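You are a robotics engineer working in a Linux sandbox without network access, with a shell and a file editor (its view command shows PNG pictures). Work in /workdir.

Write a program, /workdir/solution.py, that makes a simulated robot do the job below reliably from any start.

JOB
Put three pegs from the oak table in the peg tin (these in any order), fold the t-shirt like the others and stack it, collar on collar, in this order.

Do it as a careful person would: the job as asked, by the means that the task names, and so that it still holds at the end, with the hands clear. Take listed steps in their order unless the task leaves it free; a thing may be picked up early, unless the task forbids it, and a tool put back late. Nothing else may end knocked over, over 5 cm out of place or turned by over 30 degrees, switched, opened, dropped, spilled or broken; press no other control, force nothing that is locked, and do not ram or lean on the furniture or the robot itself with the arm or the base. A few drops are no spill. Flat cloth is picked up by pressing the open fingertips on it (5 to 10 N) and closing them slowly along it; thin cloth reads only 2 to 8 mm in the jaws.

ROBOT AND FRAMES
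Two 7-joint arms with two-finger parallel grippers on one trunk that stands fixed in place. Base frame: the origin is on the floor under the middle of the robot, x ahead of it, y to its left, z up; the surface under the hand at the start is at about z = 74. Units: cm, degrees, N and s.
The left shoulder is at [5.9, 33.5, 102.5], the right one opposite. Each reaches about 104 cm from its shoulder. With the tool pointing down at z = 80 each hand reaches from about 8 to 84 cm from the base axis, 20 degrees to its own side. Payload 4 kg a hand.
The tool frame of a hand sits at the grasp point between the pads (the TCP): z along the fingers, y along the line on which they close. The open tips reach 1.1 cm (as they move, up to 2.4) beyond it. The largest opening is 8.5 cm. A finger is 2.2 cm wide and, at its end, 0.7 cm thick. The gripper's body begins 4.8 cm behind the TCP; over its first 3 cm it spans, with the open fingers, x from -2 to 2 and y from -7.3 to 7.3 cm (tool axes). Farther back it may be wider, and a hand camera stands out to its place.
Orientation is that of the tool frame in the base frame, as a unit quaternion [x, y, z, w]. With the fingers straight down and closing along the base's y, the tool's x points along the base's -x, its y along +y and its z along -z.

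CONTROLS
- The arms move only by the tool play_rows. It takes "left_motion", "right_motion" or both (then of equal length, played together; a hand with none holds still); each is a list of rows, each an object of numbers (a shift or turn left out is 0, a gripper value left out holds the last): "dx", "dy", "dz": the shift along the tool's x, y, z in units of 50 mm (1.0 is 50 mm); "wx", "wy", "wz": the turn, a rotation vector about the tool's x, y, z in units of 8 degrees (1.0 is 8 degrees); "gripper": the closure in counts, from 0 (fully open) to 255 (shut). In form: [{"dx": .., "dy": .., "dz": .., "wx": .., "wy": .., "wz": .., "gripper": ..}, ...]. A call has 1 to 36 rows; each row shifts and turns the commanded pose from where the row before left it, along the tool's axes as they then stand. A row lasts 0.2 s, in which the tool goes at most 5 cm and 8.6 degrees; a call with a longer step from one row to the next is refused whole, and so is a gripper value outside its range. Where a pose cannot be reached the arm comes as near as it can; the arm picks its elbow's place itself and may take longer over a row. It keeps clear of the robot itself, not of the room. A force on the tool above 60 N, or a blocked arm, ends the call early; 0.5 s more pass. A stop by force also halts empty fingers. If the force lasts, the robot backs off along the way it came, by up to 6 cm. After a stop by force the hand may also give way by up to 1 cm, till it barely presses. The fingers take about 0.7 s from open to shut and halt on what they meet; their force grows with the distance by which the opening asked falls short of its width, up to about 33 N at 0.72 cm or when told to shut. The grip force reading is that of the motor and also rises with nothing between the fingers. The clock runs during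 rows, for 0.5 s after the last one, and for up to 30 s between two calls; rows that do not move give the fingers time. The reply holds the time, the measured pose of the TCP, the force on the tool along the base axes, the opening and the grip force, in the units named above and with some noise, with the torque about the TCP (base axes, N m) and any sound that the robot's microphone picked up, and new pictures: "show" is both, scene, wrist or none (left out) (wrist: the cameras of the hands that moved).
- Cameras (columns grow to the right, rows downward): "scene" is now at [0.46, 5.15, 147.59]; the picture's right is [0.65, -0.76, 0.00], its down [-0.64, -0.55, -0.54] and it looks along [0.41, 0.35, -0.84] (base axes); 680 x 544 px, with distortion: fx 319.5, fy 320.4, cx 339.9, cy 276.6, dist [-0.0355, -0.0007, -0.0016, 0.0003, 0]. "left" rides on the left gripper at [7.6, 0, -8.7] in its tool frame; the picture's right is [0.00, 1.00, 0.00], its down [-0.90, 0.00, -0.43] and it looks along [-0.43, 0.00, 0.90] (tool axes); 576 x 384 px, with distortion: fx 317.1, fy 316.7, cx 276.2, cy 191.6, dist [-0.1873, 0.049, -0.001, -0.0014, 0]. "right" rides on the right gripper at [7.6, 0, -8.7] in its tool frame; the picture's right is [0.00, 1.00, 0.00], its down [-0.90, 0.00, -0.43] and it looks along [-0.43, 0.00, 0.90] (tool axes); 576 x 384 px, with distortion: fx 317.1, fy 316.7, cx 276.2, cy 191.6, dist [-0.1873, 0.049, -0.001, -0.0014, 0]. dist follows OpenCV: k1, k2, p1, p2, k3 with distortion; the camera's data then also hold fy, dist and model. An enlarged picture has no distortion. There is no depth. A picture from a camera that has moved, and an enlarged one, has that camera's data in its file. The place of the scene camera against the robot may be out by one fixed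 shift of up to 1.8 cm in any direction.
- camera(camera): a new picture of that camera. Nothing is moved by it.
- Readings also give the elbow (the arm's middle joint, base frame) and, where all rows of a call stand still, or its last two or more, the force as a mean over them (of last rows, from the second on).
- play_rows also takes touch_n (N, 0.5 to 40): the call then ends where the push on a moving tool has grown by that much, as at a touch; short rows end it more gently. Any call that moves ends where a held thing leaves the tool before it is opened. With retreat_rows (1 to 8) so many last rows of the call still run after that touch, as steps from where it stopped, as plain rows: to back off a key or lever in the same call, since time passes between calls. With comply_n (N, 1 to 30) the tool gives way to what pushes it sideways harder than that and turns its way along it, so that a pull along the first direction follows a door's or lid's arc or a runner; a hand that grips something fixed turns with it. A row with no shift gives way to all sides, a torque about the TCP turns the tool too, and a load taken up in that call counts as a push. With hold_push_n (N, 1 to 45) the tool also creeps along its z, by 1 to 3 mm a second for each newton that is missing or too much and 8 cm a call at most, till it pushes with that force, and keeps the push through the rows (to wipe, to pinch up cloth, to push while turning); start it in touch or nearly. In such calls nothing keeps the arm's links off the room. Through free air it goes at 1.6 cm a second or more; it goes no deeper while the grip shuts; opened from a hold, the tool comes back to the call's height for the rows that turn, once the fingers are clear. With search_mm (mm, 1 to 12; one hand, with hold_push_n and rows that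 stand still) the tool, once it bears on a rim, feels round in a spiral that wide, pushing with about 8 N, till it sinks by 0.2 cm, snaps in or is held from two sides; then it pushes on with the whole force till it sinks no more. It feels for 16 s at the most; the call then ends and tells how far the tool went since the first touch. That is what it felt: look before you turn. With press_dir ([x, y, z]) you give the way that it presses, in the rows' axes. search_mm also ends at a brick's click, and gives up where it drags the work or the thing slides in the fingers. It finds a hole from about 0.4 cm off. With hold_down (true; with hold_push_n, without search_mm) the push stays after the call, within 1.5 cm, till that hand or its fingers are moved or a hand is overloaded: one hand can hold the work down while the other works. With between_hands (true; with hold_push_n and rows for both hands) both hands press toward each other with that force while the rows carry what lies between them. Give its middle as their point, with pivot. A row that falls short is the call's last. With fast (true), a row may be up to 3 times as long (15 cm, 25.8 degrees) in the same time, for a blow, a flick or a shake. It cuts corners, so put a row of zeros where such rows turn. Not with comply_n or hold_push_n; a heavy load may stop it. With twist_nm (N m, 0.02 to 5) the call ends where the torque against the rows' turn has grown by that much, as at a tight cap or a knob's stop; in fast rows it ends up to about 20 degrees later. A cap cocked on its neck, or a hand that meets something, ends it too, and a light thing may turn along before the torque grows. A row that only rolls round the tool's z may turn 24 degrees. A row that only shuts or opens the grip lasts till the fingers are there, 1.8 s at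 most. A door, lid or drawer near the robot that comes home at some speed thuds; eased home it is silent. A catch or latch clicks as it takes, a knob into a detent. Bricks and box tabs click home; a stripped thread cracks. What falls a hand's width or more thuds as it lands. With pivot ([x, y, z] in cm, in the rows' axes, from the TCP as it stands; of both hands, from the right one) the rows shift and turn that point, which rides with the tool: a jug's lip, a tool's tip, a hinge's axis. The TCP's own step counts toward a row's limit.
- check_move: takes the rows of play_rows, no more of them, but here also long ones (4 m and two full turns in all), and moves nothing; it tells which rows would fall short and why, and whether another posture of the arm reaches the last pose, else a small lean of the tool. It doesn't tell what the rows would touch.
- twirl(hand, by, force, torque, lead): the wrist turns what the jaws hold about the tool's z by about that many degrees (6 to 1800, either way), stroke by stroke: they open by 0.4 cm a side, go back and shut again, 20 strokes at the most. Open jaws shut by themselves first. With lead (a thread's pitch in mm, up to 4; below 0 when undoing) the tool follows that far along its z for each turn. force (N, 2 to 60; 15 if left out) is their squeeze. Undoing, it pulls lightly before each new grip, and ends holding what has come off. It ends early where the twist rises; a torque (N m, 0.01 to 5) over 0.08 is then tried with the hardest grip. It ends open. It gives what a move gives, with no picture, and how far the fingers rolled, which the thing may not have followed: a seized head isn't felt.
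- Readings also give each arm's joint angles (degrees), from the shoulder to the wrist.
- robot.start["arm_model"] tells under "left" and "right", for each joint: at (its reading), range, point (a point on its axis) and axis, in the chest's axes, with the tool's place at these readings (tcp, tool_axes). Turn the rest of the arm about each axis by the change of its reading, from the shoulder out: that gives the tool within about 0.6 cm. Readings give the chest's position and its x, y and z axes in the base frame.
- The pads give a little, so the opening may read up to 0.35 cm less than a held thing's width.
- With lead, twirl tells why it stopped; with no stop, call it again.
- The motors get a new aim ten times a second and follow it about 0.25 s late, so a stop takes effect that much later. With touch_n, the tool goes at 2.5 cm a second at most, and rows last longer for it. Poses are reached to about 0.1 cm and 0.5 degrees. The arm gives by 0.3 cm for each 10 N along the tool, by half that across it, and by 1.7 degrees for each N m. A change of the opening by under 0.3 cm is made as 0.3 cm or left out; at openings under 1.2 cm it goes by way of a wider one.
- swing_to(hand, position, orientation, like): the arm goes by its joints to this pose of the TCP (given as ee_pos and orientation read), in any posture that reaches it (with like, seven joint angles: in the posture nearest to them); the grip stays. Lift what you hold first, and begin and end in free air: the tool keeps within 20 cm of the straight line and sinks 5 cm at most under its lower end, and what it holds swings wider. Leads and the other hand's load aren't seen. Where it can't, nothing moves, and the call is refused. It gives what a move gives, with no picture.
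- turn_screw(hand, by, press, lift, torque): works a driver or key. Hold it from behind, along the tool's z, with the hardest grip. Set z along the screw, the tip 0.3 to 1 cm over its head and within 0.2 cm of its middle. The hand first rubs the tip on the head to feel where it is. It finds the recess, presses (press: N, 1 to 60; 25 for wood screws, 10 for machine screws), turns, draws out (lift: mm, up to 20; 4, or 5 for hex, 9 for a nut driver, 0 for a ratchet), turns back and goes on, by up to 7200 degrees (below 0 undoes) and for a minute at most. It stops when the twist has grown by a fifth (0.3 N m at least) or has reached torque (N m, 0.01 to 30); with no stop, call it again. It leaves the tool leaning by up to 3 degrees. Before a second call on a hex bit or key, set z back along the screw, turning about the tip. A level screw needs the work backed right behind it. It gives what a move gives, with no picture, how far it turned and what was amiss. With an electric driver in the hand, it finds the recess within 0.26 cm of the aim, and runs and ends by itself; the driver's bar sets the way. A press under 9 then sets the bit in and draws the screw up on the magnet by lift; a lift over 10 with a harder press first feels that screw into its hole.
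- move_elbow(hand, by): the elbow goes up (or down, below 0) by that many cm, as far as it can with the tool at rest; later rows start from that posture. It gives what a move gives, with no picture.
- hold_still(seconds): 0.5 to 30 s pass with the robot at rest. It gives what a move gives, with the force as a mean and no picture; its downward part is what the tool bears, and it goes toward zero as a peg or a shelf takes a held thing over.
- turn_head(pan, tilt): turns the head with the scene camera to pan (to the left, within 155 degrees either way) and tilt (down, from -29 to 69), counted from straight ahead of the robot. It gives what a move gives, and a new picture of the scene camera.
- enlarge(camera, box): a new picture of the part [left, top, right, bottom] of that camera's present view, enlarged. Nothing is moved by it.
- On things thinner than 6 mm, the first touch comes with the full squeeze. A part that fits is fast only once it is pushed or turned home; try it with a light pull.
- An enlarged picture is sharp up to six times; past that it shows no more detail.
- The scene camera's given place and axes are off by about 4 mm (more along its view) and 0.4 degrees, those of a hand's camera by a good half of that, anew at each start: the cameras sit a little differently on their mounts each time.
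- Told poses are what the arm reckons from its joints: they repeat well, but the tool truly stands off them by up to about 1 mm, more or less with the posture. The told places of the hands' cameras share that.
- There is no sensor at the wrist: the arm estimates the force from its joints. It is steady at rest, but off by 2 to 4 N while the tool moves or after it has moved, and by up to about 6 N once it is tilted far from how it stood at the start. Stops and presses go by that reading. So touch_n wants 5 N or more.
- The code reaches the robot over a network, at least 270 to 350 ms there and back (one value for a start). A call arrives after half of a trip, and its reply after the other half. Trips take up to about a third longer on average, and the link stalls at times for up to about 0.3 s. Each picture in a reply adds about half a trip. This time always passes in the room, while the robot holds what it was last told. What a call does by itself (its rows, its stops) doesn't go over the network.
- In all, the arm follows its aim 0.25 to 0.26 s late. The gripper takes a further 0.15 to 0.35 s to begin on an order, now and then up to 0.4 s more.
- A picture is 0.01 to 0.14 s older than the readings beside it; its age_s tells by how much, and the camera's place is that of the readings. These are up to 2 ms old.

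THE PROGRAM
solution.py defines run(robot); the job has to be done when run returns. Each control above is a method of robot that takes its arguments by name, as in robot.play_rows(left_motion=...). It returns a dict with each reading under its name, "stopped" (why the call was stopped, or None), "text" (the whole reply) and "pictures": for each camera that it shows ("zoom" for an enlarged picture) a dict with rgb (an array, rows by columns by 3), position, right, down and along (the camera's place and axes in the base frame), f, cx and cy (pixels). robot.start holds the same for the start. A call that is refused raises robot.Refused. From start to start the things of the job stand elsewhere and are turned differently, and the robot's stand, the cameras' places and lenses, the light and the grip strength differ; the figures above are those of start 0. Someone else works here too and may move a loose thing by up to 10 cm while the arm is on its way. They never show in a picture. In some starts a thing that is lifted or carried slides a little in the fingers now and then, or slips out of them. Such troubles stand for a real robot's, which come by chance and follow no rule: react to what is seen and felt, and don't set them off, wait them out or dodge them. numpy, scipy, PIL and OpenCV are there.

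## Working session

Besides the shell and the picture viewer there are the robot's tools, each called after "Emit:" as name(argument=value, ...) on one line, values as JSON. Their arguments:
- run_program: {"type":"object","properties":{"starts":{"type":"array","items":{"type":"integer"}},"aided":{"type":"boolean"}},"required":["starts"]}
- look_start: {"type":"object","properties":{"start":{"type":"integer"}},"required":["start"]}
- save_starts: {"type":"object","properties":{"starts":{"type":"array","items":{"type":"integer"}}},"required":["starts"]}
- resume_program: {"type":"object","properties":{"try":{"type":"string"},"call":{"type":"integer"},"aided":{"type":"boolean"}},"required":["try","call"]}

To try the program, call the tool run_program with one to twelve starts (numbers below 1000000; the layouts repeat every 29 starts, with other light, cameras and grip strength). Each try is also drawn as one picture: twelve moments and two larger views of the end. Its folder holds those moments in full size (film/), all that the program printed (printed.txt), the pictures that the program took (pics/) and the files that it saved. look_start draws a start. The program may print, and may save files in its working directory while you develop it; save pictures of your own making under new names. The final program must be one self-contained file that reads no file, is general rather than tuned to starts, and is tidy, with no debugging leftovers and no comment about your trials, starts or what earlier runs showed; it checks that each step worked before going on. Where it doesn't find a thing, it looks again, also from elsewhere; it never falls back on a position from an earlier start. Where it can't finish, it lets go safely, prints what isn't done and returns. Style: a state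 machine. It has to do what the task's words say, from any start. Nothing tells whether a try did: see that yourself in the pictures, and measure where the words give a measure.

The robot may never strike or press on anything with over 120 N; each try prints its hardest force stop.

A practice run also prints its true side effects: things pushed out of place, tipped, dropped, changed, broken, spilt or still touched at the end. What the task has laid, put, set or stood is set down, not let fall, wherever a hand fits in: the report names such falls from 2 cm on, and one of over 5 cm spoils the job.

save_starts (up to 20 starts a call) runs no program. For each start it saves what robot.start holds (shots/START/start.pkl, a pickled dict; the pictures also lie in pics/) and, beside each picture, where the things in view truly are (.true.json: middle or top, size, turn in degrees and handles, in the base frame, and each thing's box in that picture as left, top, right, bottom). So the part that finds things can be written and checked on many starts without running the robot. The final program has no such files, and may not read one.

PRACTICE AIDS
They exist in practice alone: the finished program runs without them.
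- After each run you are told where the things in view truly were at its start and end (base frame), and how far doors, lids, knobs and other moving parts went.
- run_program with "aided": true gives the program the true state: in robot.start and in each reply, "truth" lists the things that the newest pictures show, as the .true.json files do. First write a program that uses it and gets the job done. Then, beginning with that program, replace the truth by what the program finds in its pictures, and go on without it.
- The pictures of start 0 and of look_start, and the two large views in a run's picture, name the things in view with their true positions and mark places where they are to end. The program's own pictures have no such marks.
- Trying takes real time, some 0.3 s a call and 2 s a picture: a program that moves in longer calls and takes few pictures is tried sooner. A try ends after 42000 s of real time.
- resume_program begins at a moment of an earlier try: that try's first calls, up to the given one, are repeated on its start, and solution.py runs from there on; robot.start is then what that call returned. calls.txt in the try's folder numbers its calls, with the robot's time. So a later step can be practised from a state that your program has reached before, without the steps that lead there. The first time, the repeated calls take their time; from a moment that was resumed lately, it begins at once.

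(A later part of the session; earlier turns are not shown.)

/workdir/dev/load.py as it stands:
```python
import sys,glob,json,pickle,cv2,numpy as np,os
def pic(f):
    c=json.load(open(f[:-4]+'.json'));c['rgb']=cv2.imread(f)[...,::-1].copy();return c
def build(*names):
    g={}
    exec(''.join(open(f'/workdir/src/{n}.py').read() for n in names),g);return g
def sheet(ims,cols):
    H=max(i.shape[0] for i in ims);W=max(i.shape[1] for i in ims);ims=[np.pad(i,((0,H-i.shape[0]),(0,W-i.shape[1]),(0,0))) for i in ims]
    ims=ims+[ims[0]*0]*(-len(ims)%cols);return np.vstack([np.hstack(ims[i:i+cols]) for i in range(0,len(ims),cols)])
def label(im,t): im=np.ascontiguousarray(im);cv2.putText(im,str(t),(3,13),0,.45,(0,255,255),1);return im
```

```bash
cd /workdir; cat src/plan.py; cat src/shirt.py
```

```text
# ---------------------------------------------------------------- choosing hands, postures and places

OUT_OF_REACH = 4.0  # a pair of postures that costs more than this cannot be taken
PEG_LEANS = np.arange(-15.0, 50, 5)
STACK_SPAN = 11.3  # between the pinches on the strip's half line; its hanging ends become about twice as wide
PINCH_OPENING, WIDE_OPENING, RELEASE_OPENING = 4.0, 7.0, 3.0  # a pinch draws half its opening of cloth up between the fingers
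PATTERN = np.concatenate([PLAN[::18, ::18][FLAT[::18, ::18] > 0] - PATTERN_AT, both_sides(HALF_OUTLINE)])

# Pinching postures by hand, and the line between them: its middle, its bearing toward the first hand, its length.
# A steady grip does not roll the hands, which would draw pleats in the cloth.
Grip = namedtuple("Grip", "postures middle angle span steady", defaults=(False,))
# The line's middle, bearing and height at each stop of its way; `back` is the bearing in which the cloth trails.
Lay = namedtuple("Lay", "cost grip stops back")
# What each place on the table costs: for cloth that must lie flat, for other cloth, and for a hand.
Room = namedtuple("Room", "flat loose hands")


def peg_postures(hand, place, slant, steepest):
    """For each of PEG_LEANS, the easiest posture with the jaws across a peg at this place, give or take `slant`."""
    slants, flips = grid(np.linspace(-1, 1, 7), np.array([0.0, 180.0]))
    tip, out = above(place.centre, 0.3)[..., None, :], outward(hand, place.centre)[..., None, None]
    yaws = out + wrap(np.asarray(place.angle)[..., None, None] + flips + slants * slant - out)
    pointings = aim(yaws, PEG_LEANS[:, None])
    costs = sum(effort(hand, tip[..., None, :] + rise * UP, pointings, yaws) for rise in (0, 7)) / 2
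    return cheapest(tip, pointings, yaws, costs + 0.7 * slants ** 2 + over(abs(PEG_LEANS[:, None]), 0, steepest))


def peg_carries(start, end, steepest):
    """By hand, the postures that pick a peg up and that put it down. The same lean at both keeps it level."""
    return {hand: (peg_postures(hand, start, 40, 50), peg_postures(hand, end, 0, steepest)) for hand in HANDS}


def carry_cost(carries):
    return np.min([pick.cost + put.cost for pick, put in carries.values()], axis=(0, -1))


def best_carry(carries):
    hand = min(carries, key=lambda name: carry_cost({name: carries[name]}))
    lean = np.argmin(sum(posture.cost for posture in carries[hand]))
    return hand, *(Posture(posture.tip[0], posture.pointing[lean], posture.yaw[lean]) for posture in carries[hand])


def peg_way(hand, start, end, bare, heights):
    """Stations that carry a peg low and, where there is room, over bare wood, so that a slip does no harm.

    `bare` tells how far each place is from the cloth and the table's edges; `heights` how high the peg must be there.
    """
    first, last, shares = start.tip[:2], end.tip[:2], np.linspace(0, 1, 17)[:, None, None]
    vias = np.concatenate([PLAN[::16, ::16][bare[::16, ::16] > 3], [(first + last) / 2]])
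    ways = np.concatenate([first + (vias - first) * shares[:-1], vias + (last - vias) * shares])
    steps, yaws = length(np.diff(ways, axis=0)), np.linspace(start.yaw, end.yaw, len(ways))
    risks = np.clip(8 - sample(bare, ways), 0, 12) / 2 + 3 * np.maximum(40 - length(ways - SHOULDER[hand][:2]), 0) / 10
    way = ways[:, (steps * (1 + risks[1:])).sum(axis=0).argmin()]
    tips, lean = above(way, ndimage.maximum_filter1d(sample(heights, way), 7)), np.degrees(np.arcsin(dot(end.pointing[:2], heading(end.yaw))))
    return [{hand: hold_posture(hand, tip, yaw, wish=aim(yaw, lean))} for tip, yaw in zip(tips[:-1:4], yaws[:-1:4])] + [{hand: end._replace(tip=tips[-1])}]


def make_room(top, pile, tin):
    edge, to_pile, to_tin = depth(top), *(-depth(filled(rectangle(*place, size))) for place, size in ((pile, PILE_SIZE + 2), (tin, TIN_SIZE)))
    return Room(over(-edge, -5, -1.5) + over(-to_tin, -6, -2) + over(-to_pile, -3, 0),
                over(-edge, -3, 4) + over(-to_tin, -5, -1) + over(-to_pile, -2, 8),
                over(-edge, -4, -2) + over(-np.minimum(to_pile, to_tin), -7, -4))


def take(order, first, second, skew):
    """The grip of these hands on two places, or of one hand on the first place with the second toward the cloth."""
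    if len(order) == 1:
        angle = bearing(first - second) + 90
        return Grip({order[0]: pinch_posture(order[0], above(first, 0), angle, skew)}, first, angle, 0.0)
    tips, angle = dict(zip(order, (above(first, 0), above(second, 0)))), bearing(first - second)
    postures = {hand: pinch_posture(hand, tips[hand], angle, skew, partner(tips, hand)) for hand in order}
    return Grip(postures, (first + second) / 2, angle, length(first - second))


def grips(first, second, skew, orders=(HANDS, HANDS[::-1])):
    """The grips on two places that are in reach."""
    options = [take(order, first, second, skew) for order in orders]
    return [grip for grip in options if total(grip.postures) < OUT_OF_REACH]


def grip_cost(room, places, skew):
    """The cost of pinching pairs of places."""
    first, second = np.moveaxis(places, -2, 0)
    reach = np.minimum(*(total(take(order, first, second, skew).postures) for order in (HANDS, HANDS[::-1])))
    return np.minimum(reach + sample(room.hands, places).sum(axis=-1), 30)


def station(grip, middle, angle, height, wish=None):
    """The hands' postures with their line at a place, bearing and height."""
    tips = {hand: above(middle + way * grip.span / 2 * heading(angle), height) for hand, way in zip(grip.postures, (1, -1))}
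    return {hand: hold_posture(hand, tips[hand], p.yaw + angle - grip.angle, partner(tips, hand), wish, roll(p.pointing, p.yaw) if grip.steady else None)
            for hand, p in grip.postures.items()}


def trailing(back):
    """Fingers that point back at the cloth they draw, so that the pinched edge falls forward when let go."""
    return aim(back, 26)


def best_lay(grip, stops, back, cost):
    """The easiest of several ways, given side by side in the arrays."""
    stops = [(middle + np.zeros((len(cost), 2)), angle + np.zeros(len(cost)), height) for middle, angle, height in stops]
    back = back + np.zeros(len(cost))
    for stop in stops[:-2]:
        cost = cost + 0.6 * total(station(grip, *stop))
    cost = cost + total(grip.postures) + total(station(grip, *stops[-1], trailing(back)))
    best = cost.argmin()
    return Lay(cost[best], grip, [(middle[best], angle[best], height) for middle, angle, height in stops], back[best])


def cheapest_plan(plans):
    return min(plans, key=lambda plan: plan.cost, default=None)


def hung(points, first, second):
    """Places of the pattern as they hang from two of its places: down from their line, and along it toward the first."""
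    offsets, along = np.asarray(points) - (first + second) / 2, unit(first - second)
    return np.stack([abs(dot(offsets, across(along))) - PINCH_OPENING / 2, dot(offsets, along)], axis=-1)


def laid(middle, angle, back, points):
    """Where hanging places come to lie, once they are drawn out behind the hands' line."""
    points = np.asarray(points)
    return middle[..., None, :] + points[:, :1] * heading(back)[..., None, :] + points[:, 1:] * heading(angle)[..., None, :]


def spread(grip, room, cloth, sides, ahead, flat=()):
    """Plan to hang the cloth from a grip and to draw it out on the table.

    `cloth` are its hanging places and `flat` those that must come to lie flat; `sides` are the sides of the hands' line
    on which it may trail; ahead(lying) is the cost of going on, where lying(places) tells where hanging places end.
    """
    drop, ends = cloth[:, 0].max(), [grip.span / 2, -grip.span / 2]
    shoulders = np.array([SHOULDER[hand][:2] for hand in (list(grip.postures) * 2)[:2]] * 2)

    def fitting(middle, angle, back):
        lying = partial(laid, middle, angle, back)
        places = ((room.loose, cloth), (room.flat, flat), (room.hands, list(product((-2, 4), ends))))
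        return sum(sample(field, lying(points)).max(axis=-1) for field, points in places if len(points)) + 0.2 * ((angle - grip.angle) / 90) ** 2

    def best_of(middle, angle, back):
        start = middle + (drop + 4) * heading(back)
        stops = [(grip.middle, grip.angle, 9), (0.55 * grip.middle + 0.45 * start, 0.6 * grip.angle + 0.4 * angle, 0.75 * drop),
                 (start, angle, drop + 3), ((start + middle) / 2, angle, drop / 2 + 1.5), (middle + 4 * heading(back), angle, 3.5),
                 (middle, angle, 1.0)]
        return best_lay(grip, stops, back, fitting(middle, angle, back) + ahead(partial(laid, middle, angle, back)))

    places = PLAN[::16, ::16][room.hands[::16, ::16] < 1]
    index, turn, side = grid(np.arange(len(places)), np.arange(-120.0, 121, 15), sides)
    ways = places[index], grip.angle + turn, grip.angle + turn + 90 * side
    reach = length(laid(*ways, list(product((0, drop + 4), ends))) - shoulders)
    rough = fitting(*ways) + (over(reach, 70, 98) + over(reach, 40, 20)).mean(axis=-1)
    chosen = np.argsort(rough)[:max((rough < rough.min() + 2.5).sum(), 200)]
    coarse = best_of(*(values[chosen[::len(chosen) // 350 + 1]] for values in ways))
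    x, y, turn = grid(*[np.linspace(-1, 1, 5)] * 3)
    return best_of(coarse.stops[-1][0] + 3 * np.stack([x, y], axis=-1), coarse.stops[-1][1] + 10 * turn, coarse.back + 10 * turn)


def tuck(grip, inward):
    """Plan to lift a fold line till the side beyond it hangs, and to lay the line down again over that side."""
    stops = [(grip.middle + shift * heading(inward), grip.angle, height) for shift, height in ((5, 8), (14.5, 16), (8, 9), (2, 3), (-0.5, 1))]
    return best_lay(grip, stops, inward, np.zeros(1))


def stack_grip(middle, collar, pile, flips=((0.0, 180.0),) * 2):
    """A grip on a strip's half line, as upright as can be; `collar` is the bearing of its collar end."""
    order = HANDS if dot(heading(pile.angle), pile.centre) > 0 else HANDS[::-1]
    tips = {hand: above(middle + way * STACK_SPAN / 2 * heading(collar + 90), 0) for hand, way in zip(order, (1, -1))}
    postures = {hand: pinch_posture(hand, tips[hand], collar + 90, 8, partner(tips, hand), 22, flip) for hand, flip in zip(order, flips)}
    return Grip(postures, middle, collar + 90, STACK_SPAN, steady=True)


def stack(grip, pile):
    """Plan to hang the strip by its half line and to draw it over the pile from the collar's end."""
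    angle, back = grip.angle + wrap(pile.angle + 90 - grip.angle), heading(pile.angle)
    end, short = pile.centre - (SHIRT_LENGTH / 4 - WIDE_OPENING / 2 + 0.3) * back, np.arange(0.0, 6)
    run, hang = (24.5 - short)[:, None], PILE_HEIGHT + SHIRT_LENGTH / 2
    stops = [(grip.middle, grip.angle, 14), (grip.middle, grip.angle, hang),
             ((grip.middle + end + run * back) / 2, (grip.angle + angle) / 2, hang), (end + run * back, angle, hang - 0.5),
             (end + np.minimum(run, 23) * back, angle, hang - 3), (end + 13 * back, angle, PILE_HEIGHT + 12),
             (end + 2.5 * back, angle, PILE_HEIGHT + 3.5), (end, angle, PILE_HEIGHT + 1.8)]
    return best_lay(grip, stops, pile.angle, 0.4 * short)


# ---- the ways to hang the shirt, and what each leaves to do

def fan(outline_half):
    """Hanging places all over a shape, given by its half width at some distances down."""
    downs, shares = grid(np.linspace(0, outline_half[-1][0], 11), np.linspace(-1, 1, 9))
    return np.stack([downs, shares * np.interp(downs, *np.transpose(outline_half))], axis=-1)


def plan_cone(grip, room):
    """From one end the shirt hangs as a cone, whose other end is a corner."""
    def ahead(lying):
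        return np.mean([grip_cost(room, lying([[0, 0], [48, aside]]), 45) for aside in (-7, 7)], axis=0)

    return spread(grip, room, fan([[0, 4], [18, 11], [38, 16], [50, 13]]), (1, -1), ahead)


def plan_pair(grip, room):
    """Between two ends the shirt hangs as a triangle, or by its sleeves."""
    def ahead(lying):
        return np.mean([grip_cost(room, lying([[0, way * 24], [32, way * 7]]), 45) for way in (1, -1)], axis=0)

    return spread(grip, room, fan([[0, 27], [14, 24], [28, 20], [38, 12]]), (1, -1), ahead)


def fold_pinches(side):
    """The places of the pattern that are pinched for a side's fold: at the shoulder and at the hem."""
    return np.array([[43.5, side * FOLD_LINE], [2.0, side * FOLD_LINE]])


def collar_bearing(lying, ends):
    hem, collar = np.moveaxis(lying(hung([[0, 0], [SHIRT_LENGTH, 0]], *ends)), -2, 0)
    return bearing(collar - hem)


def plan_edge(grip, room, pile, ends, trail):
    """Between two neighbouring corners, `ends` in the pattern, the shirt hangs flat. The side that hung lowest is best folded first."""
    def ahead(lying):
        folds = [grip_cost(room, lying(hung(fold_pinches(side), *ends)), 25) + 1.5 * (side * ends[:, 1] > 0).all() for side in (1, -1)]
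        return np.minimum(*folds) + over(abs(wrap(collar_bearing(lying, ends) - pile.angle)), 30, 150)

    return spread(grip, room, hung(PATTERN, *ends), (trail,), ahead)


def plan_first_side(grip, room, pile, side):
    """Hung by a fold line and drawn out again, the shirt comes to lie on the side beyond that line."""
    ends = fold_pinches(side)

    def ahead(lying):
        collar, half = collar_bearing(lying, ends), lying(hung([[SHIRT_LENGTH / 2, 0]], *ends))[..., 0, :]
        strip = total(stack_grip(half, collar, pile).postures) + (wrap(collar - pile.angle) / 60) ** 2
        return grip_cost(room, lying(hung(fold_pinches(-side), *ends)), 25) + np.minimum(strip, 30)

    strip = np.stack(grid(np.linspace(0, SHIRT_LENGTH - 2, 10), np.linspace(-0.5, 0.5, 5) * FOLD_WIDTH), axis=-1)
    return spread(grip, room, hung(PATTERN, *ends), (-side,), ahead, hung(strip, *ends))


# ---------------------------------------------------------------- the shirt

# The shirt's pattern is the flat shirt, measured from the hem's middle: toward the collar, and to the left.
SHIRT_LENGTH, HALF_WIDTH = 48.5, 17.3
HALF_OUTLINE = np.array([[0, 17.3], [29.3, 17.3], [28.5, 21.3], [37.5, 26.5], [43.3, 15.5], [47.1, 7], [48.5, 5.4], [47.3, 3], [46.9, 0]])
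HALF_SLEEVE_SWING = np.array([[0, 17.3], [19, 17.3], [24, 27], [42, 28], [48.5, 8]])
HALF_STRIPES = np.array([[5.3, 12.6], [32, 12.6]])
FOLD_WIDTH = 19.7  # between the side folds; hung by its middle, the strip widens to the pile's size at its ends
FOLD_LINE = FOLD_WIDTH / 2 - 0.85  # from the middle line to the pinches for a side fold, whose crease forms a little farther out
PATTERN_AT = np.array([40.0, 0.0])  # where the pattern lies in the plan-view fields of it
FLAT, SLEEVE_SWING, STRIPES = (depth(filled(both_sides(half) + PATTERN_AT)) for half in (HALF_OUTLINE, HALF_SLEEVE_SWING, HALF_STRIPES))


def slopes(field, blur):
    return np.stack(np.gradient(ndimage.gaussian_filter(field, blur)), axis=-1)


def shoulder_line(asides):
    """The pattern's upper edge at these distances from its middle line."""
    return np.stack([np.interp(abs(asides), HALF_OUTLINE[:2:-1, 1], HALF_OUTLINE[:2:-1, 0]), asides], axis=-1)


class Shirt:
    """The loose shirt, taken at the height at which its edge lies; `free` are the places that a hand can pinch."""

    def __init__(self, scene, mask, height, free):
        seen_at = scene.view.behind(above(PLAN, height))
        self.mask, self.free = sample(mask, seen_at), free
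        self.shade, self.blue = np.log(sample(scene.light, seen_at) + 0.05), sample(scene.blue, seen_at)
        self.field, self.ring, self.centre = depth(self.mask), outline(self.mask), PLAN[self.mask].mean(axis=0)
        self.place, self.face_up = self.match()

    def stripes(self):
        """Places, 3 cm apart, at which there are stripes, and the bearings across them. A stripe is both darker and bluer."""
        bluer, darker = (slopes(field, 1) @ [1, 1j] * (self.field > 1.2) for field in (self.blue, -self.shade))
        strength, grain = (ndimage.gaussian_filter(bluer * other, 5)[::12, ::12] for other in (darker.conj(), darker))
        striped = (np.minimum(strength.real, abs(grain)) > 1e-3) & (self.field[::12, ::12] > 1.5)
        return PLAN[::12, ::12][striped], np.degrees(np.angle(grain[striped])) / 2

    def match(self):
        """The pattern's place that best explains the edge and the stripes, or None for a heap; and whether the front is up."""
        run = np.cumsum(length(self.ring - np.roll(self.ring, 1, axis=0)))
        edge = self.ring[np.searchsorted(run, np.arange(0, run[-1], 2))]
        inward, flat_inward = sample(bearing(slopes(self.field, 4)), edge), bearing(slopes(FLAT, 4))
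        marks, ways = self.stripes()
        centres, found = np.stack(grid(np.arange(12.0, 38), np.arange(-13.0, 14)), axis=-1), []
        for angle in np.arange(0.0, 360, 3):
            on_edge, on_marks = (placed(points - self.centre, centres + PATTERN_AT, -angle) for points in (edge, marks))
            agrees = np.exp(-(sample(FLAT, on_edge) / 1.6) ** 2 - (wrap(sample(flat_inward, on_edge) + angle - inward) / 25) ** 2)
            outside = np.clip((-sample(SLEEVE_SWING, on_edge) - 1.5) / 3, 0, 1)
            front = 9 * np.clip(1 + sample(STRIPES, on_marks) / 2, 0, 1) @ np.exp(-(wrap(ways - angle, 180) / 20) ** 2)
            scores = 2 * (agrees * np.where(abs(on_edge[..., 1]) > HALF_WIDTH + 2, 0.6, 1) - outside).sum(axis=-1) + 0.06 * front
            best = scores.argmax()
            found.append((scores[best], Place(placed(-centres[[best]], self.centre, angle)[0], angle), front[best]))
        score, place, front = max(found, key=lambda result: result[0])
        return place if score > 47 else None, front > 60

    def at(self, points):
        """Where places of the pattern lie on the table."""
        return placed(points, *self.place)

    def inside(self, point, margin):
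        """The nearest place that can be pinched with this much cloth all round it."""
        field = np.where(self.free, self.field, np.minimum(self.field, 0.1))
        places = PLAN[field >= min(margin, field.max())]
        return places[length(places - point).argmin()]

    def extreme(self, direction):
        return self.ring[dot(self.ring, direction).argmax()]

    def ends(self):
        """The ends of a heap; first those that stick far out and lie smooth, as a sleeve or a corner does."""
        out = -sample(depth(opened(self.mask, min(4.5, self.field.max() - 0.5))), self.ring)
        ends = np.flatnonzero(out == ndimage.maximum_filter1d(out, 31, mode="wrap"))
        patches = [self.shade[(self.field > 0.8) & (length(PLAN - self.ring[end]) < 3.5)] for end in ends]
        return self.ring[ends[np.argsort(-out[ends] / [0.02 + (patch.std() if len(patch) > 8 else 1) for patch in patches])]]

    def crossing(self, point, direction):
        """Where a line through a place on the cloth leaves it, behind and ahead."""
        ends = []
        for way in (-1, 1):
            steps = point + way * np.arange(0, 70, 0.1)[:, None] * direction
            ends.append(steps[np.argmax(smooth_sample(self.field, steps) < 0)])
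        return np.array(ends)

    def collar(self, side):
        """The pattern's place as the collar and the shoulder of one side (1 is the left) tell it; None unless they lie flat."""
        top = shoulder_line(side * np.arange(-8, 13, 0.7)) - [SHIRT_LENGTH, 0]
        guesses = self.at([[SHIRT_LENGTH + up, aside] for up, aside in product((-2, 1), (-3, 0, 3))])
        fits = [fit(self.field, lambda x: placed(top, x[:2], x[2]), np.append(guess, self.place.angle),
                    lambda x: [0.06 * (x[2] - self.place.angle)]) for guess in guesses]
        numbers, miss = min(fits, key=lambda result: result[1])
        if miss > 0.65 or length(numbers[:2] - guesses.mean(axis=0)) > 5.5 or abs(numbers[2] - self.place.angle) > 18:
            return None
        return Place(numbers[:2] - SHIRT_LENGTH * heading(numbers[2]), numbers[2])

    def fold_line(self, side):
        """The shoulder's end and the hem's end of a side's fold, if the cloth lies flat at both and beyond them; else None."""
        collar, along = self.collar(side), heading(self.place.angle)
        hem = np.array([self.crossing(point, along)[0] for point in self.at([[12, side * aside] for aside in (FOLD_LINE, 6, 13)])])
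        if collar is None or np.ptp(dot(hem, along)) > 2.5:
            return None
        line = np.linspace(placed(shoulder_line(np.array([side * FOLD_LINE])), *collar)[0], hem[0], 9)
        return (line[0], line[-1]) if 42 < length(line[0] - line[-1]) < 49.5 and sample(self.field, line[2:-1]).min() > 3 else None
```

```bash
cd /workdir; cat src/scene.py; cat src/view.py; cat dev/trace.py
```

```text
# ---------------------------------------------------------------- the table and the rigid things on it

TABLE_SIZE = np.array([72.0, 100.0])
FOLDED_SIZE = np.array([24.4, 21.4])
PILE_SIZE, PILE_HEIGHT = np.array([23.0, 20.6]), 3.7  # the box that the pile's rounded edges seem to be, seen from the side
PILE_OUTLINE = np.array([[-11.4, 3], [-11, 7], [-9, 9.8], [-6, 10], [-2, 10.2], [2, 10.3], [6, 10.5], [8, 10.5], [11.2, 7], [11.1, 0], [10.6, -7],
                         [8, -10.1], [6, -10.2], [2, -10.3], [-2, -10.2], [-6, -9.8], [-9, -9.3], [-11.3, -7], [-11.7, -3]])  # seen from above
TIN_SIZE, TIN_HEIGHT = np.array([15.0, 10.0]), 4.5
PEG_WIDTH = 1.6
Place = namedtuple("Place", "centre angle")


def blueness(picture):
    return np.log((picture[..., 2] + 3) / (picture[..., 0] + 3))


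def find_table(view):
    """The middle of the rectangle of the table's size that is paler than the room beyond each of its sides, as oak is."""
    plan, cells = view.plan(0), (TABLE_SIZE / CELL).astype(int)
    seen, pale = plan.sum(axis=-1) > 0, np.log(plan + 3) @ [-2.0, 1.0, 1.0]
    pale -= np.median(pale[seen & (length(PLAN - [60, 0]) < 35)])
    wood = depth(seen & (pale < 0.8)) > 2
    score = 2 * ndimage.uniform_filter(seen * np.clip(1 + pale / 0.3, 0, 1), cells, mode="constant")
    for axis, way in product((0, 1), (-1, 1)):
        steps = ndimage.gaussian_filter(pale, np.roll([3, 12], axis), order=np.roll([1, 0], axis)) / 0.008
        lines = ndimage.uniform_filter1d(way * steps / (1 + abs(steps)) * wood, cells[1 - axis], 1 - axis, mode="constant")
        lines = ndimage.gaussian_filter1d(ndimage.maximum_filter1d(lines, 9, axis), 4, axis)
        score = score + ndimage.shift(lines, np.roll([way * cells[axis] // 2, 0], axis), order=0)
    return PLAN[np.unravel_index(np.argmax(score * (abs(PLAN[..., 0] - 65) < 20)), score.shape)]


def box_outline(view, centre, angle, size, height):
    """Places along the outline of a box as the camera sees it against the table."""
    corners = rectangle(centre, angle, size)
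    points = []
    for start, end in zip(corners, np.roll(corners, -1, axis=0)):
        edge = start + (end - start) * np.linspace(0.2, 0.8, 7)[:, None]
        side_shows = dot(across(start - end), view.position[:2] - start) > 0
        points.append(view.behind(above(edge, 0 if side_shows else height)))
    return np.concatenate(points)


def fit_box(view, mask, size, height, guesses):
    """The place of a box that best explains a mask, and the mean miss of its outline."""
    field = depth(mask)
    fits = [fit(field, lambda x: box_outline(view, x[:2], x[2], size, height), np.append(*guess)) for guess in guesses]
    numbers, miss = min(fits, key=lambda result: result[1])
    return Place(numbers[:2], numbers[2]), miss


def turned_guesses(view, mask, height):
    middle = PLAN[mask].mean(axis=0)
    middle += (view.position[:2] - middle) * height / 2 / (view.position[2] - TABLE)
    return [Place(middle, angle) for angle in range(0, 180, 30)]


def tin_below(view, expected):
    """The tin's place in a hand's picture, found by the end of its rim that the fingers do not hide; else None."""
    plan = view.plan(TIN_HEIGHT)
    blue = opened((blueness(plan) > 0.47) & (plan[..., 2] > 20) & (length(PLAN - expected.centre) < 19), 0.2)
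    parts = pieces(closed(blue, 5), 25)
    if not parts:
        return None
    hull = filled(cv2.convexHull(PLAN[parts[0]].astype(np.float32))[:, 0])
    angle = expected.angle + 180 * (dot(heading(expected.angle), view.axes[1, :2]) > 0)
    rim = both_sides([[0.5, 0.1], [0.5, 0.2], [0.5, 0.3], *([along, 0.5] for along in np.linspace(0, 0.38, 6))]) * TIN_SIZE
    middle = PLAN[hull].mean(axis=0)
    middle += (dot(PLAN[hull] - middle, heading(angle)).max() - TIN_SIZE[0] / 2) * heading(angle)
    numbers, miss = fit(depth(hull), lambda x: placed(rim, x[:2], x[2]), np.append(middle, angle))
    return Place(numbers[:2], numbers[2]) if miss < 0.8 else None


def find_pegs(view, bare, clear):
    """The pegs on the bare part of the table, the clearest first. A peg is a bar lighter than the wood on both sides."""
    plan = view.plan(PEG_WIDTH / 2)
    light = np.log(plan[..., :2].mean(axis=-1) + 3)
    shade = ndimage.grey_closing(light, 4)
    blue = blueness(plan)
    bare = bare & (depth(plan.sum(axis=-1) > 0) > 1)
    if not bare.any():
        return []
    wood = bare & (blue < np.median(blue[bare]) + 0.4) & (shade > np.median(shade[bare]) - 0.5)
    ground = ndimage.gaussian_filter(shade * wood, 16) / (ndimage.gaussian_filter(1.0 * wood, 16) + 1e-6)
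    glow = np.float32((np.clip(shade - ground, -0.03, 0.4) + 0.6 * np.minimum(shade - ndimage.grey_opening(light, 4), 0.5)) * wood)
    cells = np.stack(np.meshgrid(*[np.arange(-28, 29) * CELL] * 2, indexing="ij"), axis=-1)
    angles, scores = np.arange(0.0, 180, 5), []
    for angle in angles:
        along, aside = dot(cells, heading(angle)), dot(cells, heading(angle + 90))
        bar, flank = abs(aside) < 0.55, (abs(along) < 5) & (abs(abs(aside) - 2) < 0.7)
        parts = [bar & (abs(along - middle) < 1.6) for middle in (-3.2, 0, 3.2)]
        parts += [flank & (aside < 0), flank & (aside > 0), bar & (abs(abs(along) - 6) < 0.8)]
        means = np.array([cv2.filter2D(glow, -1, np.float32(part / part.sum())) for part in parts])
        scores.append((means[:3].min(axis=0) + means[:3].mean(axis=0)) / 2 - means[3:].max(axis=0))
    best, turn = np.max(scores, axis=0), np.argmax(scores, axis=0)
    peaks = np.argwhere((best == ndimage.maximum_filter(best, 21)) & (best > clear))
    return [Place(PLAN[cell], angles[turn[cell]]) for cell in sorted(map(tuple, peaks), key=lambda cell: -best[cell])]


def fingertip_ray(view, tip, axes):
    """The way in which an enlarged picture shows the ends of a hand's shut fingers against the wood."""
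    brown = ndimage.gaussian_filter(view.rgb @ [1.0, 0.0, -1.0], 1.5)
    pixels = np.stack(np.meshgrid(np.arange(brown.shape[1]), np.arange(brown.shape[0])), axis=-1)
    expected = view.pixels(tip)
    near = length(pixels - expected) < 5 * view.focal[0] / length(tip - view.position)
    labels, count = ndimage.label(ndimage.binary_opening(near & (brown < 0.33 * np.median(brown[near])), iterations=3))
    if count == 0:
        raise Trouble("the fingers are not in the picture")
    finger = pixels[labels == 1 + np.bincount(labels.ravel())[1:].argmax()]
    ways = heading(bearing(expected - view.pixels(tip - axes.apply(UP))) + np.array([-35, 35]))
    corners = view.pixels(tip + axes.apply(with_z(rectangle(np.zeros(2), 0.0, (1.4, 1.4)), 0.0)))
    return view.ray(expected + np.linalg.solve(ways, (finger @ ways.T).max(axis=0) - (corners @ ways.T).max(axis=0)))


class Scene:
    """What one picture shows on the table. Colour tells wood, white cloth, its stripes and the blue tin apart."""

    def __init__(self, view, table):
        self.view, self.plan = view, view.plan(0)
        self.top = filled(rectangle(table, 0.0, TABLE_SIZE))
        light = self.plan.mean(axis=-1)
        blue = blueness(self.plan)
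        inner = (depth(self.top) > 3) & (light > 0)
        wood = inner & (blue < np.percentile(blue[inner], 25) + 0.3)
        self.blue = np.where((depth(self.top) > -3.5) & (light > 8), blue - np.median(blue[wood]), 0)
        self.light = light / np.median(light[wood])
        self.tin_mask = self.find_tin_mask()
        white = (self.blue > 0.43) & (self.light > 0.22) & (depth(self.tin_mask) < -0.8)
        self.white = opened(ndimage.binary_fill_holes(closed(opened(white, 0.2), 0.4)), 0.4)
        self.stripes = self.white & (self.blue > np.median(self.blue[self.white]) + 0.11) if self.white.any() else self.white

    def find_tin_mask(self):
        hulls = [filled(cv2.convexHull(outline(piece).astype(np.float32))[:, 0])
                 for piece in pieces(closed((self.blue > 1.15) & (self.light < 0.9), 0.4), 15)]
        fits = [hull for hull in hulls if 130 < hull.sum() * CELL ** 2 < 330]
        return max(fits, key=lambda hull: self.blue[hull].mean(), default=np.zeros_like(self.top))

    def tin(self):
        if not self.tin_mask.any():
            return None
        place, miss = fit_box(self.view, self.tin_mask, TIN_SIZE, TIN_HEIGHT, turned_guesses(self.view, self.tin_mask, TIN_HEIGHT))
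        return place if miss < 0.8 else None

    def pile(self, last=None):
        """The pile's place; its angle is the way to the collar, the end without stripes."""
        found = []
        for piece in pieces(self.white, 400):
            guesses = turned_guesses(self.view, piece, PILE_HEIGHT) + [last] * (last is not None)
            place, miss = fit_box(self.view, piece, PILE_SIZE, PILE_HEIGHT, guesses)
            marks = PLAN[self.stripes & self.covered(place, PILE_SIZE, PILE_HEIGHT) & (depth(piece) > 1)]
            if miss < 0.8 and len(marks) * CELL ** 2 > 8:
                to_collar = self.view.behind(above(place.centre, PILE_HEIGHT)) - np.median(marks, axis=0)
                angle = place.angle + 90 * np.rint(wrap(bearing(to_collar) - place.angle) / 90)
                found.append(fit_box(self.view, piece, PILE_SIZE, PILE_HEIGHT, [Place(place.centre, wrap(angle))]))
        return min(found, key=lambda result: result[1])[0] if found else None

    def cloth_on(self, place):
        """The piece of white cloth that covers a place's middle; else None."""
        return next((piece for piece in pieces(self.white, 300) if sample(piece, self.view.behind(above(place.centre, PILE_HEIGHT)))), None)

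    def pile_below(self, expected):
        """The pile's place in a picture from straight above it; else None."""
        piece = self.cloth_on(expected)
        if piece is None:
            return None
        middle = expected.centre + PLAN[piece].mean(axis=0) - self.view.behind(above(expected.centre, PILE_HEIGHT))
        numbers, miss = fit(depth(piece), lambda x: self.view.behind(above(placed(PILE_OUTLINE, x[:2], x[2]), PILE_HEIGHT - 0.5)),
                            np.append(middle, expected.angle))
        return Place(numbers[:2], numbers[2]) if miss < 0.6 and abs(numbers[2] - expected.angle) < 20 else None

    def overhangs(self, pile):
        """How far the cloth on the pile stands out past each of its four edges, in a picture from straight above it."""
        piece = self.cloth_on(pile)
        if piece is None:
            raise Trouble("the pile is not under the hand")
        eye = self.view.position
        edge = eye[:2] + (outline(piece) - eye[:2]) * (1 - (PILE_HEIGHT + 1) / (eye[2] - TABLE))
        edge = placed(edge - pile.centre, np.zeros(2), -pile.angle)
        return np.array([edge.max(axis=0), -edge.min(axis=0)]) - FOLDED_SIZE / 2

    def covered(self, place, size, height):
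        corners = rectangle(*place, size)
        points = np.concatenate([corners, self.view.behind(above(corners, height))])
        return filled(cv2.convexHull(points.astype(np.float32))[:, 0])

    def bare(self):
        """The part of the table that is neither cloth nor tin."""
        taken = np.any([self.tin_mask, *pieces(self.white, 60)], axis=0)
        return (depth(self.top) > 0.7) & (depth(taken) < -1.0)


# ---------------------------------------------------------------- pictures

CELL = 0.25  # the side of one cell of the plan view
PLAN = np.stack(np.meshgrid(np.arange(12.0, 120.0, CELL), np.arange(-90.0, 100.0, CELL), indexing="ij"), axis=-1)


def sample(field, xy):
    """The values of a plan-view field at places on the table."""
    index = np.rint((np.asarray(xy)[..., :2] - PLAN[0, 0]) / CELL).astype(int)
    return field[np.clip(index[..., 0], 0, len(PLAN) - 1), np.clip(index[..., 1], 0, PLAN.shape[1] - 1)]


def smooth_sample(field, xy):
    return ndimage.map_coordinates(field, np.moveaxis((xy - PLAN[0, 0]) / CELL, -1, 0), order=1, mode="nearest")


def filled(polygon):
    """The plan-view mask of a polygon."""
    corners = np.rint((np.asarray(polygon)[:, 1::-1] - PLAN[0, 0, ::-1]) / CELL).astype(np.int32)
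    return cv2.fillPoly(np.zeros(PLAN.shape[:2], np.uint8), [corners], 1) > 0


def depth(mask):
    """How far inside the mask each cell lies; negative outside."""
    inside, outside = (cv2.distanceTransform(part.astype(np.uint8), cv2.DIST_L2, 5) for part in (mask, ~mask))
    return np.where(mask, inside - 0.5, 0.5 - outside) * CELL


def opened(mask, radius):
    return depth(depth(mask) > radius) > -radius


def closed(mask, radius):
    return ~opened(~mask, radius)


def pieces(mask, least_area):
    """The connected parts of a mask, the largest first."""
    labels, _ = ndimage.label(mask)
    areas = np.bincount(labels.ravel())[1:] * CELL ** 2
    return [labels == index + 1 for index in np.argsort(-areas) if areas[index] >= least_area]


def outline(mask):
    """The outer edge of a mask as a ring of places."""
    contours, _ = cv2.findContours(mask.astype(np.uint8), cv2.RETR_EXTERNAL, cv2.CHAIN_APPROX_NONE)
    ring = max(contours, key=len)[:, 0, ::-1] * CELL + PLAN[0, 0]
    return ndimage.gaussian_filter1d(ring, 1.5, axis=0, mode="wrap")


def placed(points, origin, angle):
    """Points given in a frame whose first axis has this bearing, as places on the table."""
    points, axis = np.asarray(points, float), heading(angle)[..., None, :]
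    return origin[..., None, :] + points[..., :1] * axis + points[..., 1:] * across(axis)


def both_sides(points):
    return np.concatenate([points, np.asarray(points)[::-1] * [1, -1]])


def rectangle(centre, angle, size):
    return placed(np.array([[1, 1], [-1, 1], [-1, -1], [1, -1]]) * np.asarray(size) / 2, centre, angle)


def fit(field, shape, guess, prior=lambda _: ()):
    """The numbers that put the points of shape(numbers) where the field is zero, and the points' mean miss."""
    def misses(change):
        return np.append(smooth_sample(field, shape(guess + change)), prior(guess + change))

    change = optimize.least_squares(lambda x: misses(x - 100), np.full(len(guess), 100.0), loss="cauchy", f_scale=0.6,
                                    diff_step=1e-3, max_nfev=40).x - 100
    return guess + change, np.minimum(abs(smooth_sample(field, shape(guess + change))), 4).mean()


class View:
    """A picture with the place of its camera."""

    def __init__(self, picture, correction=0.0):
        self.rgb = np.array(picture["rgb"])
        self.position = np.asarray(picture["position"], float) + correction
        self.axes = np.array([picture["right"], picture["down"], picture["along"]], float)
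        self.focal = np.array([picture["f"], picture.get("fy") or picture["f"]])
        self.centre = np.array([picture["cx"], picture["cy"]])
        self.lens = np.zeros(5) if picture.get("dist") is None else picture["dist"]

    def pixels(self, points):
        local = (np.asarray(points, float) - self.position) @ self.axes.T
        x, y = np.moveaxis(local[..., :2] / np.maximum(local[..., 2:], 1e-3), -1, 0)
        k1, k2, p1, p2, _ = self.lens
        square = np.minimum(x * x + y * y, 2.5)
        gain = 1 + k1 * square + k2 * square ** 2
        bent = np.stack([x * gain + 2 * p1 * x * y + p2 * (square + 2 * x * x),
                         y * gain + 2 * p2 * x * y + p1 * (square + 2 * y * y)], axis=-1)
        return self.centre + self.focal * bent

    def ray(self, pixel):
        """The way to what a pixel of an enlarged picture shows."""
        return unit(np.append((pixel - self.centre) / self.focal, 1) @ self.axes)

    def behind(self, points):
        """The places on the table that these points hide."""
        return (self.position + (points - self.position) * (self.position[2] - TABLE) / (self.position - points)[..., 2:])[..., :2]

    def plan(self, height):
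        """The picture as seen from straight above at a height over the table; black where nothing is seen."""
        pixels = np.clip(self.pixels(above(PLAN, height)), -9, 9000).astype(np.float32)
        return cv2.remap(self.rgb, pixels, None, cv2.INTER_LINEAR).astype(np.float32)


# ---- development only: log every call
import time as _time, pickle as _pickle
_LOG=open('log.txt','w');_T0=_time.time();_N=[0]
def log(*a): print(*a,file=_LOG,flush=True)
_plain=Arms.call
def _traced(self,control,**k):
    r=_plain(self,control,**k);_N[0]+=1
    if any(p for p in r.get('pictures',{}).values()):
        _pickle.dump(dict(self.now,pictures=r['pictures'],job={a:(tuple(b) if isinstance(b,Place) else b) for a,b in vars(self).items() if a in('table','tin','pile','correction')}),open(f'st{_N[0]:03d}.pkl','wb'))
    n=len(k.get('left_motion',k.get('right_motion',[])))
    if 'left_ee_pos' in r and control not in('enlarge','camera'):
        log(f"#{_N[0]} {control}{n or ''} {[a for a in k if not a.endswith('motion')] if n else ''} t={r['t']} real={_time.time()-_T0:.0f}",*[f"{h[0]}:{self.tip(h).round(1).tolist()} ln{np.degrees(np.arccos(min(1,-self.axes(h).apply(UP)[2]))):.0f} j3={r[h+'_joint angles'][2]:.0f} F{r[h+'_contact_force']} o{r[h+'_opening']}" for h in HANDS if not n or h+'_motion' in k],(r['stopped'] or '')[:70])
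        ex=[l for l in r['text'].split('\n') if l and not l.startswith(('t:','left_','right_','chest','head','left joints','right joints','stopped in'))]
        if ex: log('    ',ex)
    else:
        log(f"#{_N[0]} {control}")
        for t in r.get('truth',[]) if control=='enlarge' and self.pegs_in==3 else []:
            if 'own_corners' in t: log('   TRUE',t['own_corners'],t['neck'],t.get('lies_open'),t.get('top_z'))
    return r
Arms.call=_traced
def _fmt(x):
    if isinstance(x,(np.ndarray,float,np.floating)): return np.round(np.asarray(x,float),1).tolist()
    if isinstance(x,Grip): return ('/'.join(h[0] for h in x.postures),_fmt(x.middle),_fmt(x.angle),_fmt(x.span),_fmt(total(x.postures)))
    if isinstance(x,Lay): return ('cost',_fmt(x.cost),'end',_fmt(x.stops[-1]),'back',_fmt(x.back))
    if isinstance(x,(tuple,list)): return [_fmt(a) for a in x]
    return getattr(x,'__name__',x if isinstance(x,(int,str,bool,type(None))) else '.')
def _watch(cls,name,before):
    f=getattr(cls,name)
    def g(self,*a,**k):
        if before: log(f'== {name}',*[_fmt(x) for x in a if isinstance(x,(Grip,Lay))])
        t=_time.process_time()
        try: r=f(self,*a,**k)
        except Trouble as e: log(f'!! {name}: {e}');raise
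        if not before: log(f'   {name}{_fmt([x for x in a if isinstance(x,int)]) if cls is Shirt else ""} ->',_fmt(r),f'{_time.process_time()-t:.1f}s')
        if name=='calibrate': log('   correction',_fmt(self.correction),'table',_fmt(self.table))
        if name=='check_stack' or name=='unfold': log('   tin',_fmt(self.tin),'pile',_fmt(self.pile))
        return r
    g.__name__=name;setattr(cls,name,g)
for _n in 'survey calibrate move_peg search_pegs unfold pinch lay hang_and_lay take_off_pile lay_by_end lay_by_pair lay_by_edge fold_first_side fold_second_side fold_onto_pile check_stack recover'.split():
    if hasattr(Job,_n): _watch(Job,_n,True)
for _n in 'match fold_line'.split(): _watch(Shirt,_n,False)
for _n in 'pile_below overhangs'.split(): _watch(Scene,_n,False)
_edges=Job.folded_edges
def _logged_edges(self,shirt):
    e=_edges(self,shirt);log('   widths',_fmt(length(e[0]-e[1])),'crooked',_fmt(straight(e[0])[2]),_fmt(straight(e.mean(axis=0))[2]));return e
Job.folded_edges=_logged_edges
_watch(Job,'visible_pegs',False)
MOST_PINCHES=14
_check=Job.check_stack
def check_stack(self):
    r=_check(self);log('STACKED',self.stacked)
    return None
Job.check_stack=check_stack
_let_go=Job.let_go
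def _split(self,hands,stations=()):
    if len(stations)==8:
        self.move(stations[:4]);self.zoom(np.array([self.tip(h)+[0,0,z] for h in HANDS for z in(0,-28)]),70);stations=stations[4:]
    _let_go(self,hands,stations)
Job.let_go=_split
```

View /workdir/tmp/a.png

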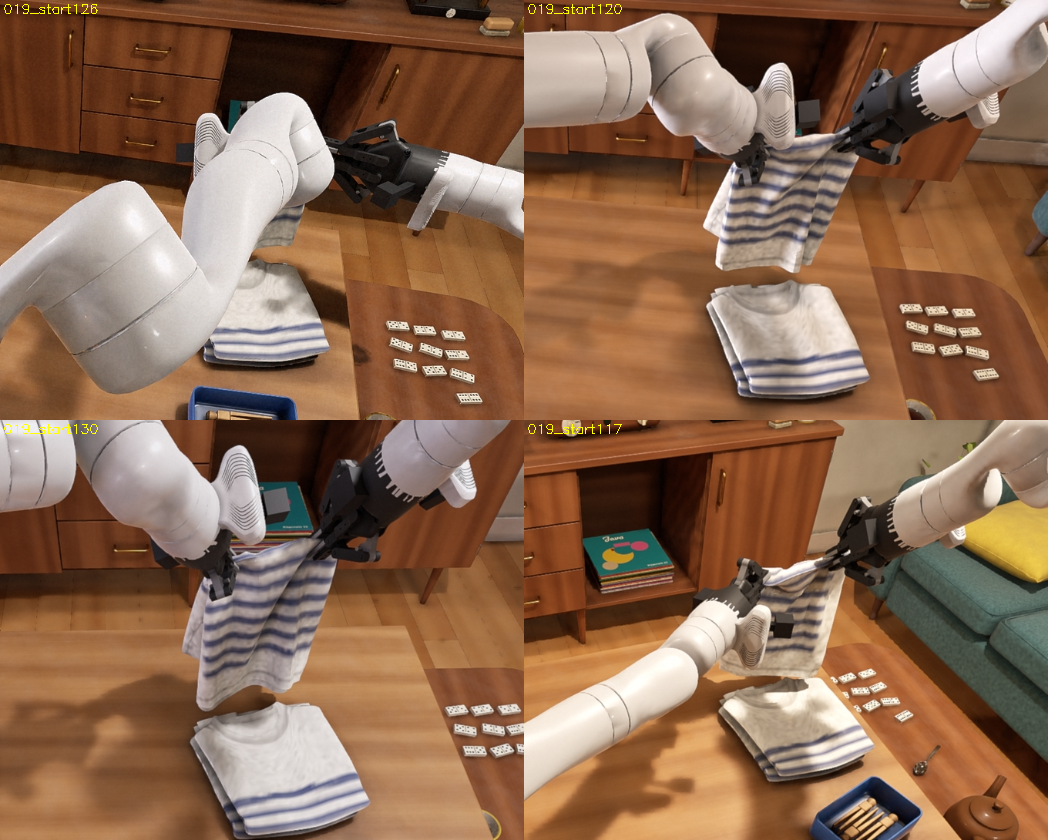

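```bash
cd /workdir; ls runs | tail -5; ls runs/019 | head -20; nproc; free -g | head -2; cat dev/sub.py; cat dev/mc.py
```

```text
019_start120
019_start122
019_start126
019_start130
019_start139
2
               total        used        free      shared  buff/cache   available
Mem:               3           0           3           0           0           3
def sub(fn,*pairs):
    fn='/workdir/'+fn;s=open(fn).read()
    for a,b in pairs:
        assert s.count(a)==1,(fn,a,s.count(a)); s=s.replace(a,b)
    open(fn,'w').write(s)
"""mc.py N LAYOUTS: the planner on an ideal shirt."""
import sys,os,types,time;sys.path.insert(0,'/workdir/dev')
from load import build,sheet,label
from fake import TABLES,HIDDEN
from lay import things
globals().update(build('arms','view','scene','shirt','plan','job'))
def shape(mask,free,place=None,up=True):
    s=Shirt.__new__(Shirt);s.mask=mask;s.free=free;s.field=depth(mask);s.ring=outline(mask);s.centre=PLAN[mask].mean(0);s.face_up=up;s.place=place;s.shade=0*s.field;return s
FULL=both_sides(HALF_OUTLINE)
def layout(L):
    T=things(L);g=lambda n:[t for t in T if t['name']==n];hid=HIDDEN.get(L,{})
    pile=hid.get('pile') or (g('folded white t-shirt')[0]['centre'][:2],g('folded white t-shirt')[0]['yaw'])
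    tin=hid.get('tin') or (g('peg tin')[0]['centre'][:2],g('peg tin')[0]['yaw']);x,y=TABLES[L]
    return np.array([x+36,y-50.]),Place(np.array(pile[0],float),pile[1]+90.),Place(np.array(tin[0],float),tin[1]),np.array(g('white t-shirt')[0]['centre'][:2])
class Ideal(Job):
    def __init__(s,L):
        Job.__init__(s,types.SimpleNamespace(start={}));s.table,s.pile,s.tin,s.heap=layout(L);s.scene=types.SimpleNamespace(top=filled(rectangle(s.table,0.,TABLE_SIZE)));s.out=[];s.polys=[];s.pegs_in=3
        if os.environ.get('NOTIN'): s.tin=Place(np.array([110.,-80]),0.)
        s.room=make_room(s.scene.top,s.pile,s.tin)
    def shirt(s,h): return s.cur
    def park(s): pass
    def pile_from_above(s): return types.SimpleNamespace(pile_below=lambda p:p)
    def pinch(s,grip,*a): s.g=total(grip.postures)
    def hang_and_lay(s,plan,taut=None): s.lay(plan)
    def lay(s,plan,taut=None):
        s.last_lay=plan;w=max(total(station(plan.grip,*st)) for st in plan.stops[:-2]);e=total(station(plan.grip,*plan.stops[-1],trailing(plan.back)))
        s.out.append(f'{s.kind}{float(plan.cost):.0f}'+(f'(!{max(w,e):.0f})' if max(w,e)>3 else ''))
    def put(s,poly,place=None,up=True):
        s.polys.append(poly);m=filled(poly)&(depth(s.scene.top)>-3.5)&(depth(filled(rectangle(*s.pile,PILE_SIZE+2)))<-1);s.cur=shape(pieces(m,100)[0],s.room.hands<1.5,place,up)
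    def lying(s,rs,noise):
        p=s.last_lay;t=rs.randn()*noise*1.5;return partial(laid,p.stops[-1][0]+rs.randn(2)*noise*.7,p.stops[-1][1]+t,p.back+t)
def pose(ly,ends,pts=None):
    a,b=ly(hung(np.array([[0.,0],[48,0]]),*ends));return Place(a,bearing(b-a))
def trial(L,seed):
    j=Ideal(L);rs=np.random.RandomState(seed+100*L);G=globals();seen={}
    def spy(grip,room,pile,ends,trail,f=Job.lay_by_edge.__globals__['plan_edge']):
        p=f(grip,room,pile,ends,trail);seen[id(p.grip)]=ends;return p
    g=Job.lay_by_edge.__globals__;old=g['plan_edge'];g['plan_edge']=spy
    try:
        a=rs.uniform(0,360);j.put(placed([[13,1],[13,-1],[3,-9],[-7,-7],[-9,3],[0,9]],j.heap,a));j.kind='end';j.lay_by_end(j.cur)
        j.put(j.lying(rs,2)(both_sides([[-1,2],[18,7],[36,11],[50,5]])))
        for i in range(3):
            j.kind='pair'
            if j.lay_by_pair(j.cur): break
            j.kind='end';j.lay_by_end(j.cur);j.put(j.lying(rs,2)(both_sides([[-1,2],[18,7],[36,11],[50,5]])))
        ly=j.lying(rs,1.5);k=rs.choice([-1,1])
        if rs.rand()<.5: ends=np.array([[33,24.],[33,-24]]);P=both_sides([[0,17.3],[26,17.3],[27,22],[33,26.5],[35,25]])
        else: ends=np.array([[36.5,24],[1.7,-15.6]])[::k];P=np.array([[0,-17.3],[3,-13],[36,26],[37.5,26.5],[43.3,15.5],[48,5],[48,-5],[43.3,-15.5],[37.5,-26.5],[28.5,-21.3],[29.3,-17.3]])
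        if len(P)==10: pl=pose(ly,ends)
        else:
            a,b,c=ly(hung(np.array([[10.,-15],[45,-15],[45,0]]),*ends));an=bearing(b-a);m=np.sign(dot(across(b-a),c-b));P=P*[1,m];pl=Place(a-placed([[10,-15*m]],np.zeros(2),an)[0],an)
        j.put(placed(P,*pl),pl,rs.rand()<.5);state=j.unfold;r='FAIL steps'
        for i in range(9):
            j.kind={'unfold':'u','fold_second_side':'second','fold_onto_pile':'stack'}[state.__name__];n=len(j.out)
            try: nxt=state()
            except Trouble as e: j.out.append(f'[{e}]'[:32]);state=j.unfold;continue
            if nxt==j.check_stack: r=f"ok {len([o for o in j.out if o[0]!='['])} turn {wrap(j.last_lay.grip.angle-90-j.pile.angle):.0f}";break
            p=j.last_lay
            if nxt==j.fold_second_side:
                k=-j.second_side;j.out[-1]='first'+j.out[-1][1:];a,b=j.lying(rs,.8)(hung(np.array([[0.,0],[48,0]]),*fold_pinches(k)));pl=Place(a,bearing(b-a))
                j.put(placed(np.array([[0,10.0],[45.9,9.8],*HALF_OUTLINE[5:],*(HALF_OUTLINE[::-1]*[1,-1])])*[1,k],*pl),pl)
            elif nxt==j.fold_onto_pile: j.put(placed(both_sides([[0,9.8],[45.9,9.7],*HALF_OUTLINE[5:]]),*pl),pl)
            elif id(p.grip) in seen:
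                ends=seen[id(p.grip)];j.out[-1]=('side' if ends[0,1]*ends[1,1]>0 else 'hem' if ends[0,0]<5 else 'top')+j.out[-1][1:]
                a,b=j.lying(rs,1.5)(hung(np.array([[5.,0],[30,0]]),*ends));pl=Place(a-5*unit(b-a),bearing(b-a));j.put(placed(FULL,*pl),pl)
            else: r='FAIL lost';break
            state=nxt
    except Trouble as e: r='FAIL '+str(e)
    g['plan_edge']=old
    return j,f"{L} {r} | "+' '.join(j.out)
def canvas(j):
    im=np.full((230,330,3),255,'u1');P=lambda p:np.stack([(90-np.asarray(p)[...,1])*2,(115-np.asarray(p)[...,0])*2],-1).round().astype('i4')
    def poly(p,c,t=1): cv2.polylines(im,[P(p)],True,c,t)
    poly(rectangle(j.table,0.,TABLE_SIZE),(0,90,160));poly(rectangle(*j.pile,PILE_SIZE),(0,0,0));poly(rectangle(*j.tin,TIN_SIZE),(255,0,0));poly([j.pile.centre,j.pile.centre+12*heading(j.pile.angle)],(0,0,0))
    for h in HANDS: cv2.circle(im,P(SHOULDER[h][:2]).tolist(),4,(0,0,255),-1)
    return im,poly
def one(a):
    t=time.process_time();j,r=trial(*a);im,poly=canvas(j)
    for p,c in zip(j.polys[-3:],((200,200,200),(0,160,0),(0,0,255))): poly(p,c)
    cv2.putText(im,r[:16],(3,14),0,.5,(0,0,0));print(r,f'{time.process_time()-t:.0f}s',flush=True);return cv2.resize(im,None,fx=.8,fy=.8,interpolation=cv2.INTER_AREA)
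if __name__=='__main__':
    from multiprocessing import Pool
    cv2.imwrite('tmp/a.png',sheet(Pool(2).map(one,[(L,s) for L in map(int,sys.argv[2:]) for s in range(int(sys.argv[1]))],1),6))ls: cannot access 'runs/019': No such file or directory
```

```bash
cd /workdir; grep -h "out of reach" runs/01[5-9]*/log.txt | cut -c1-420 | head -12; ls runs | wc -l; ls runs | cut -c1-3 | sort -u | tr '\n' ' '; grep -l take_off_pile runs/*/log.txt
```

```text
     ['right hand out of reach, approached as far as the arm can: row 14 (row 14: joint 1 at its end (1 is at the shoulder); short by 3.0 cm and 3.0 degrees)']
     ['left hand out of reach, approached as far as the arm can: row 1 (row 1: joint 5 at its end (1 is at the shoulder); short by 0.6 cm and 1.0 degrees)']
     ['right hand out of reach, approached as far as the arm can: row 10 (row 10: joint 4 at its end (1 is at the shoulder); short by 1.1 cm and 4.0 degrees)']
90
003 004 005 006 007 008 009 010 011 012 013 014 015 016 017 018 019 runs/016_start30/log.txt
runs/016_start39/log.txt
runs/016_start51/log.txt
```

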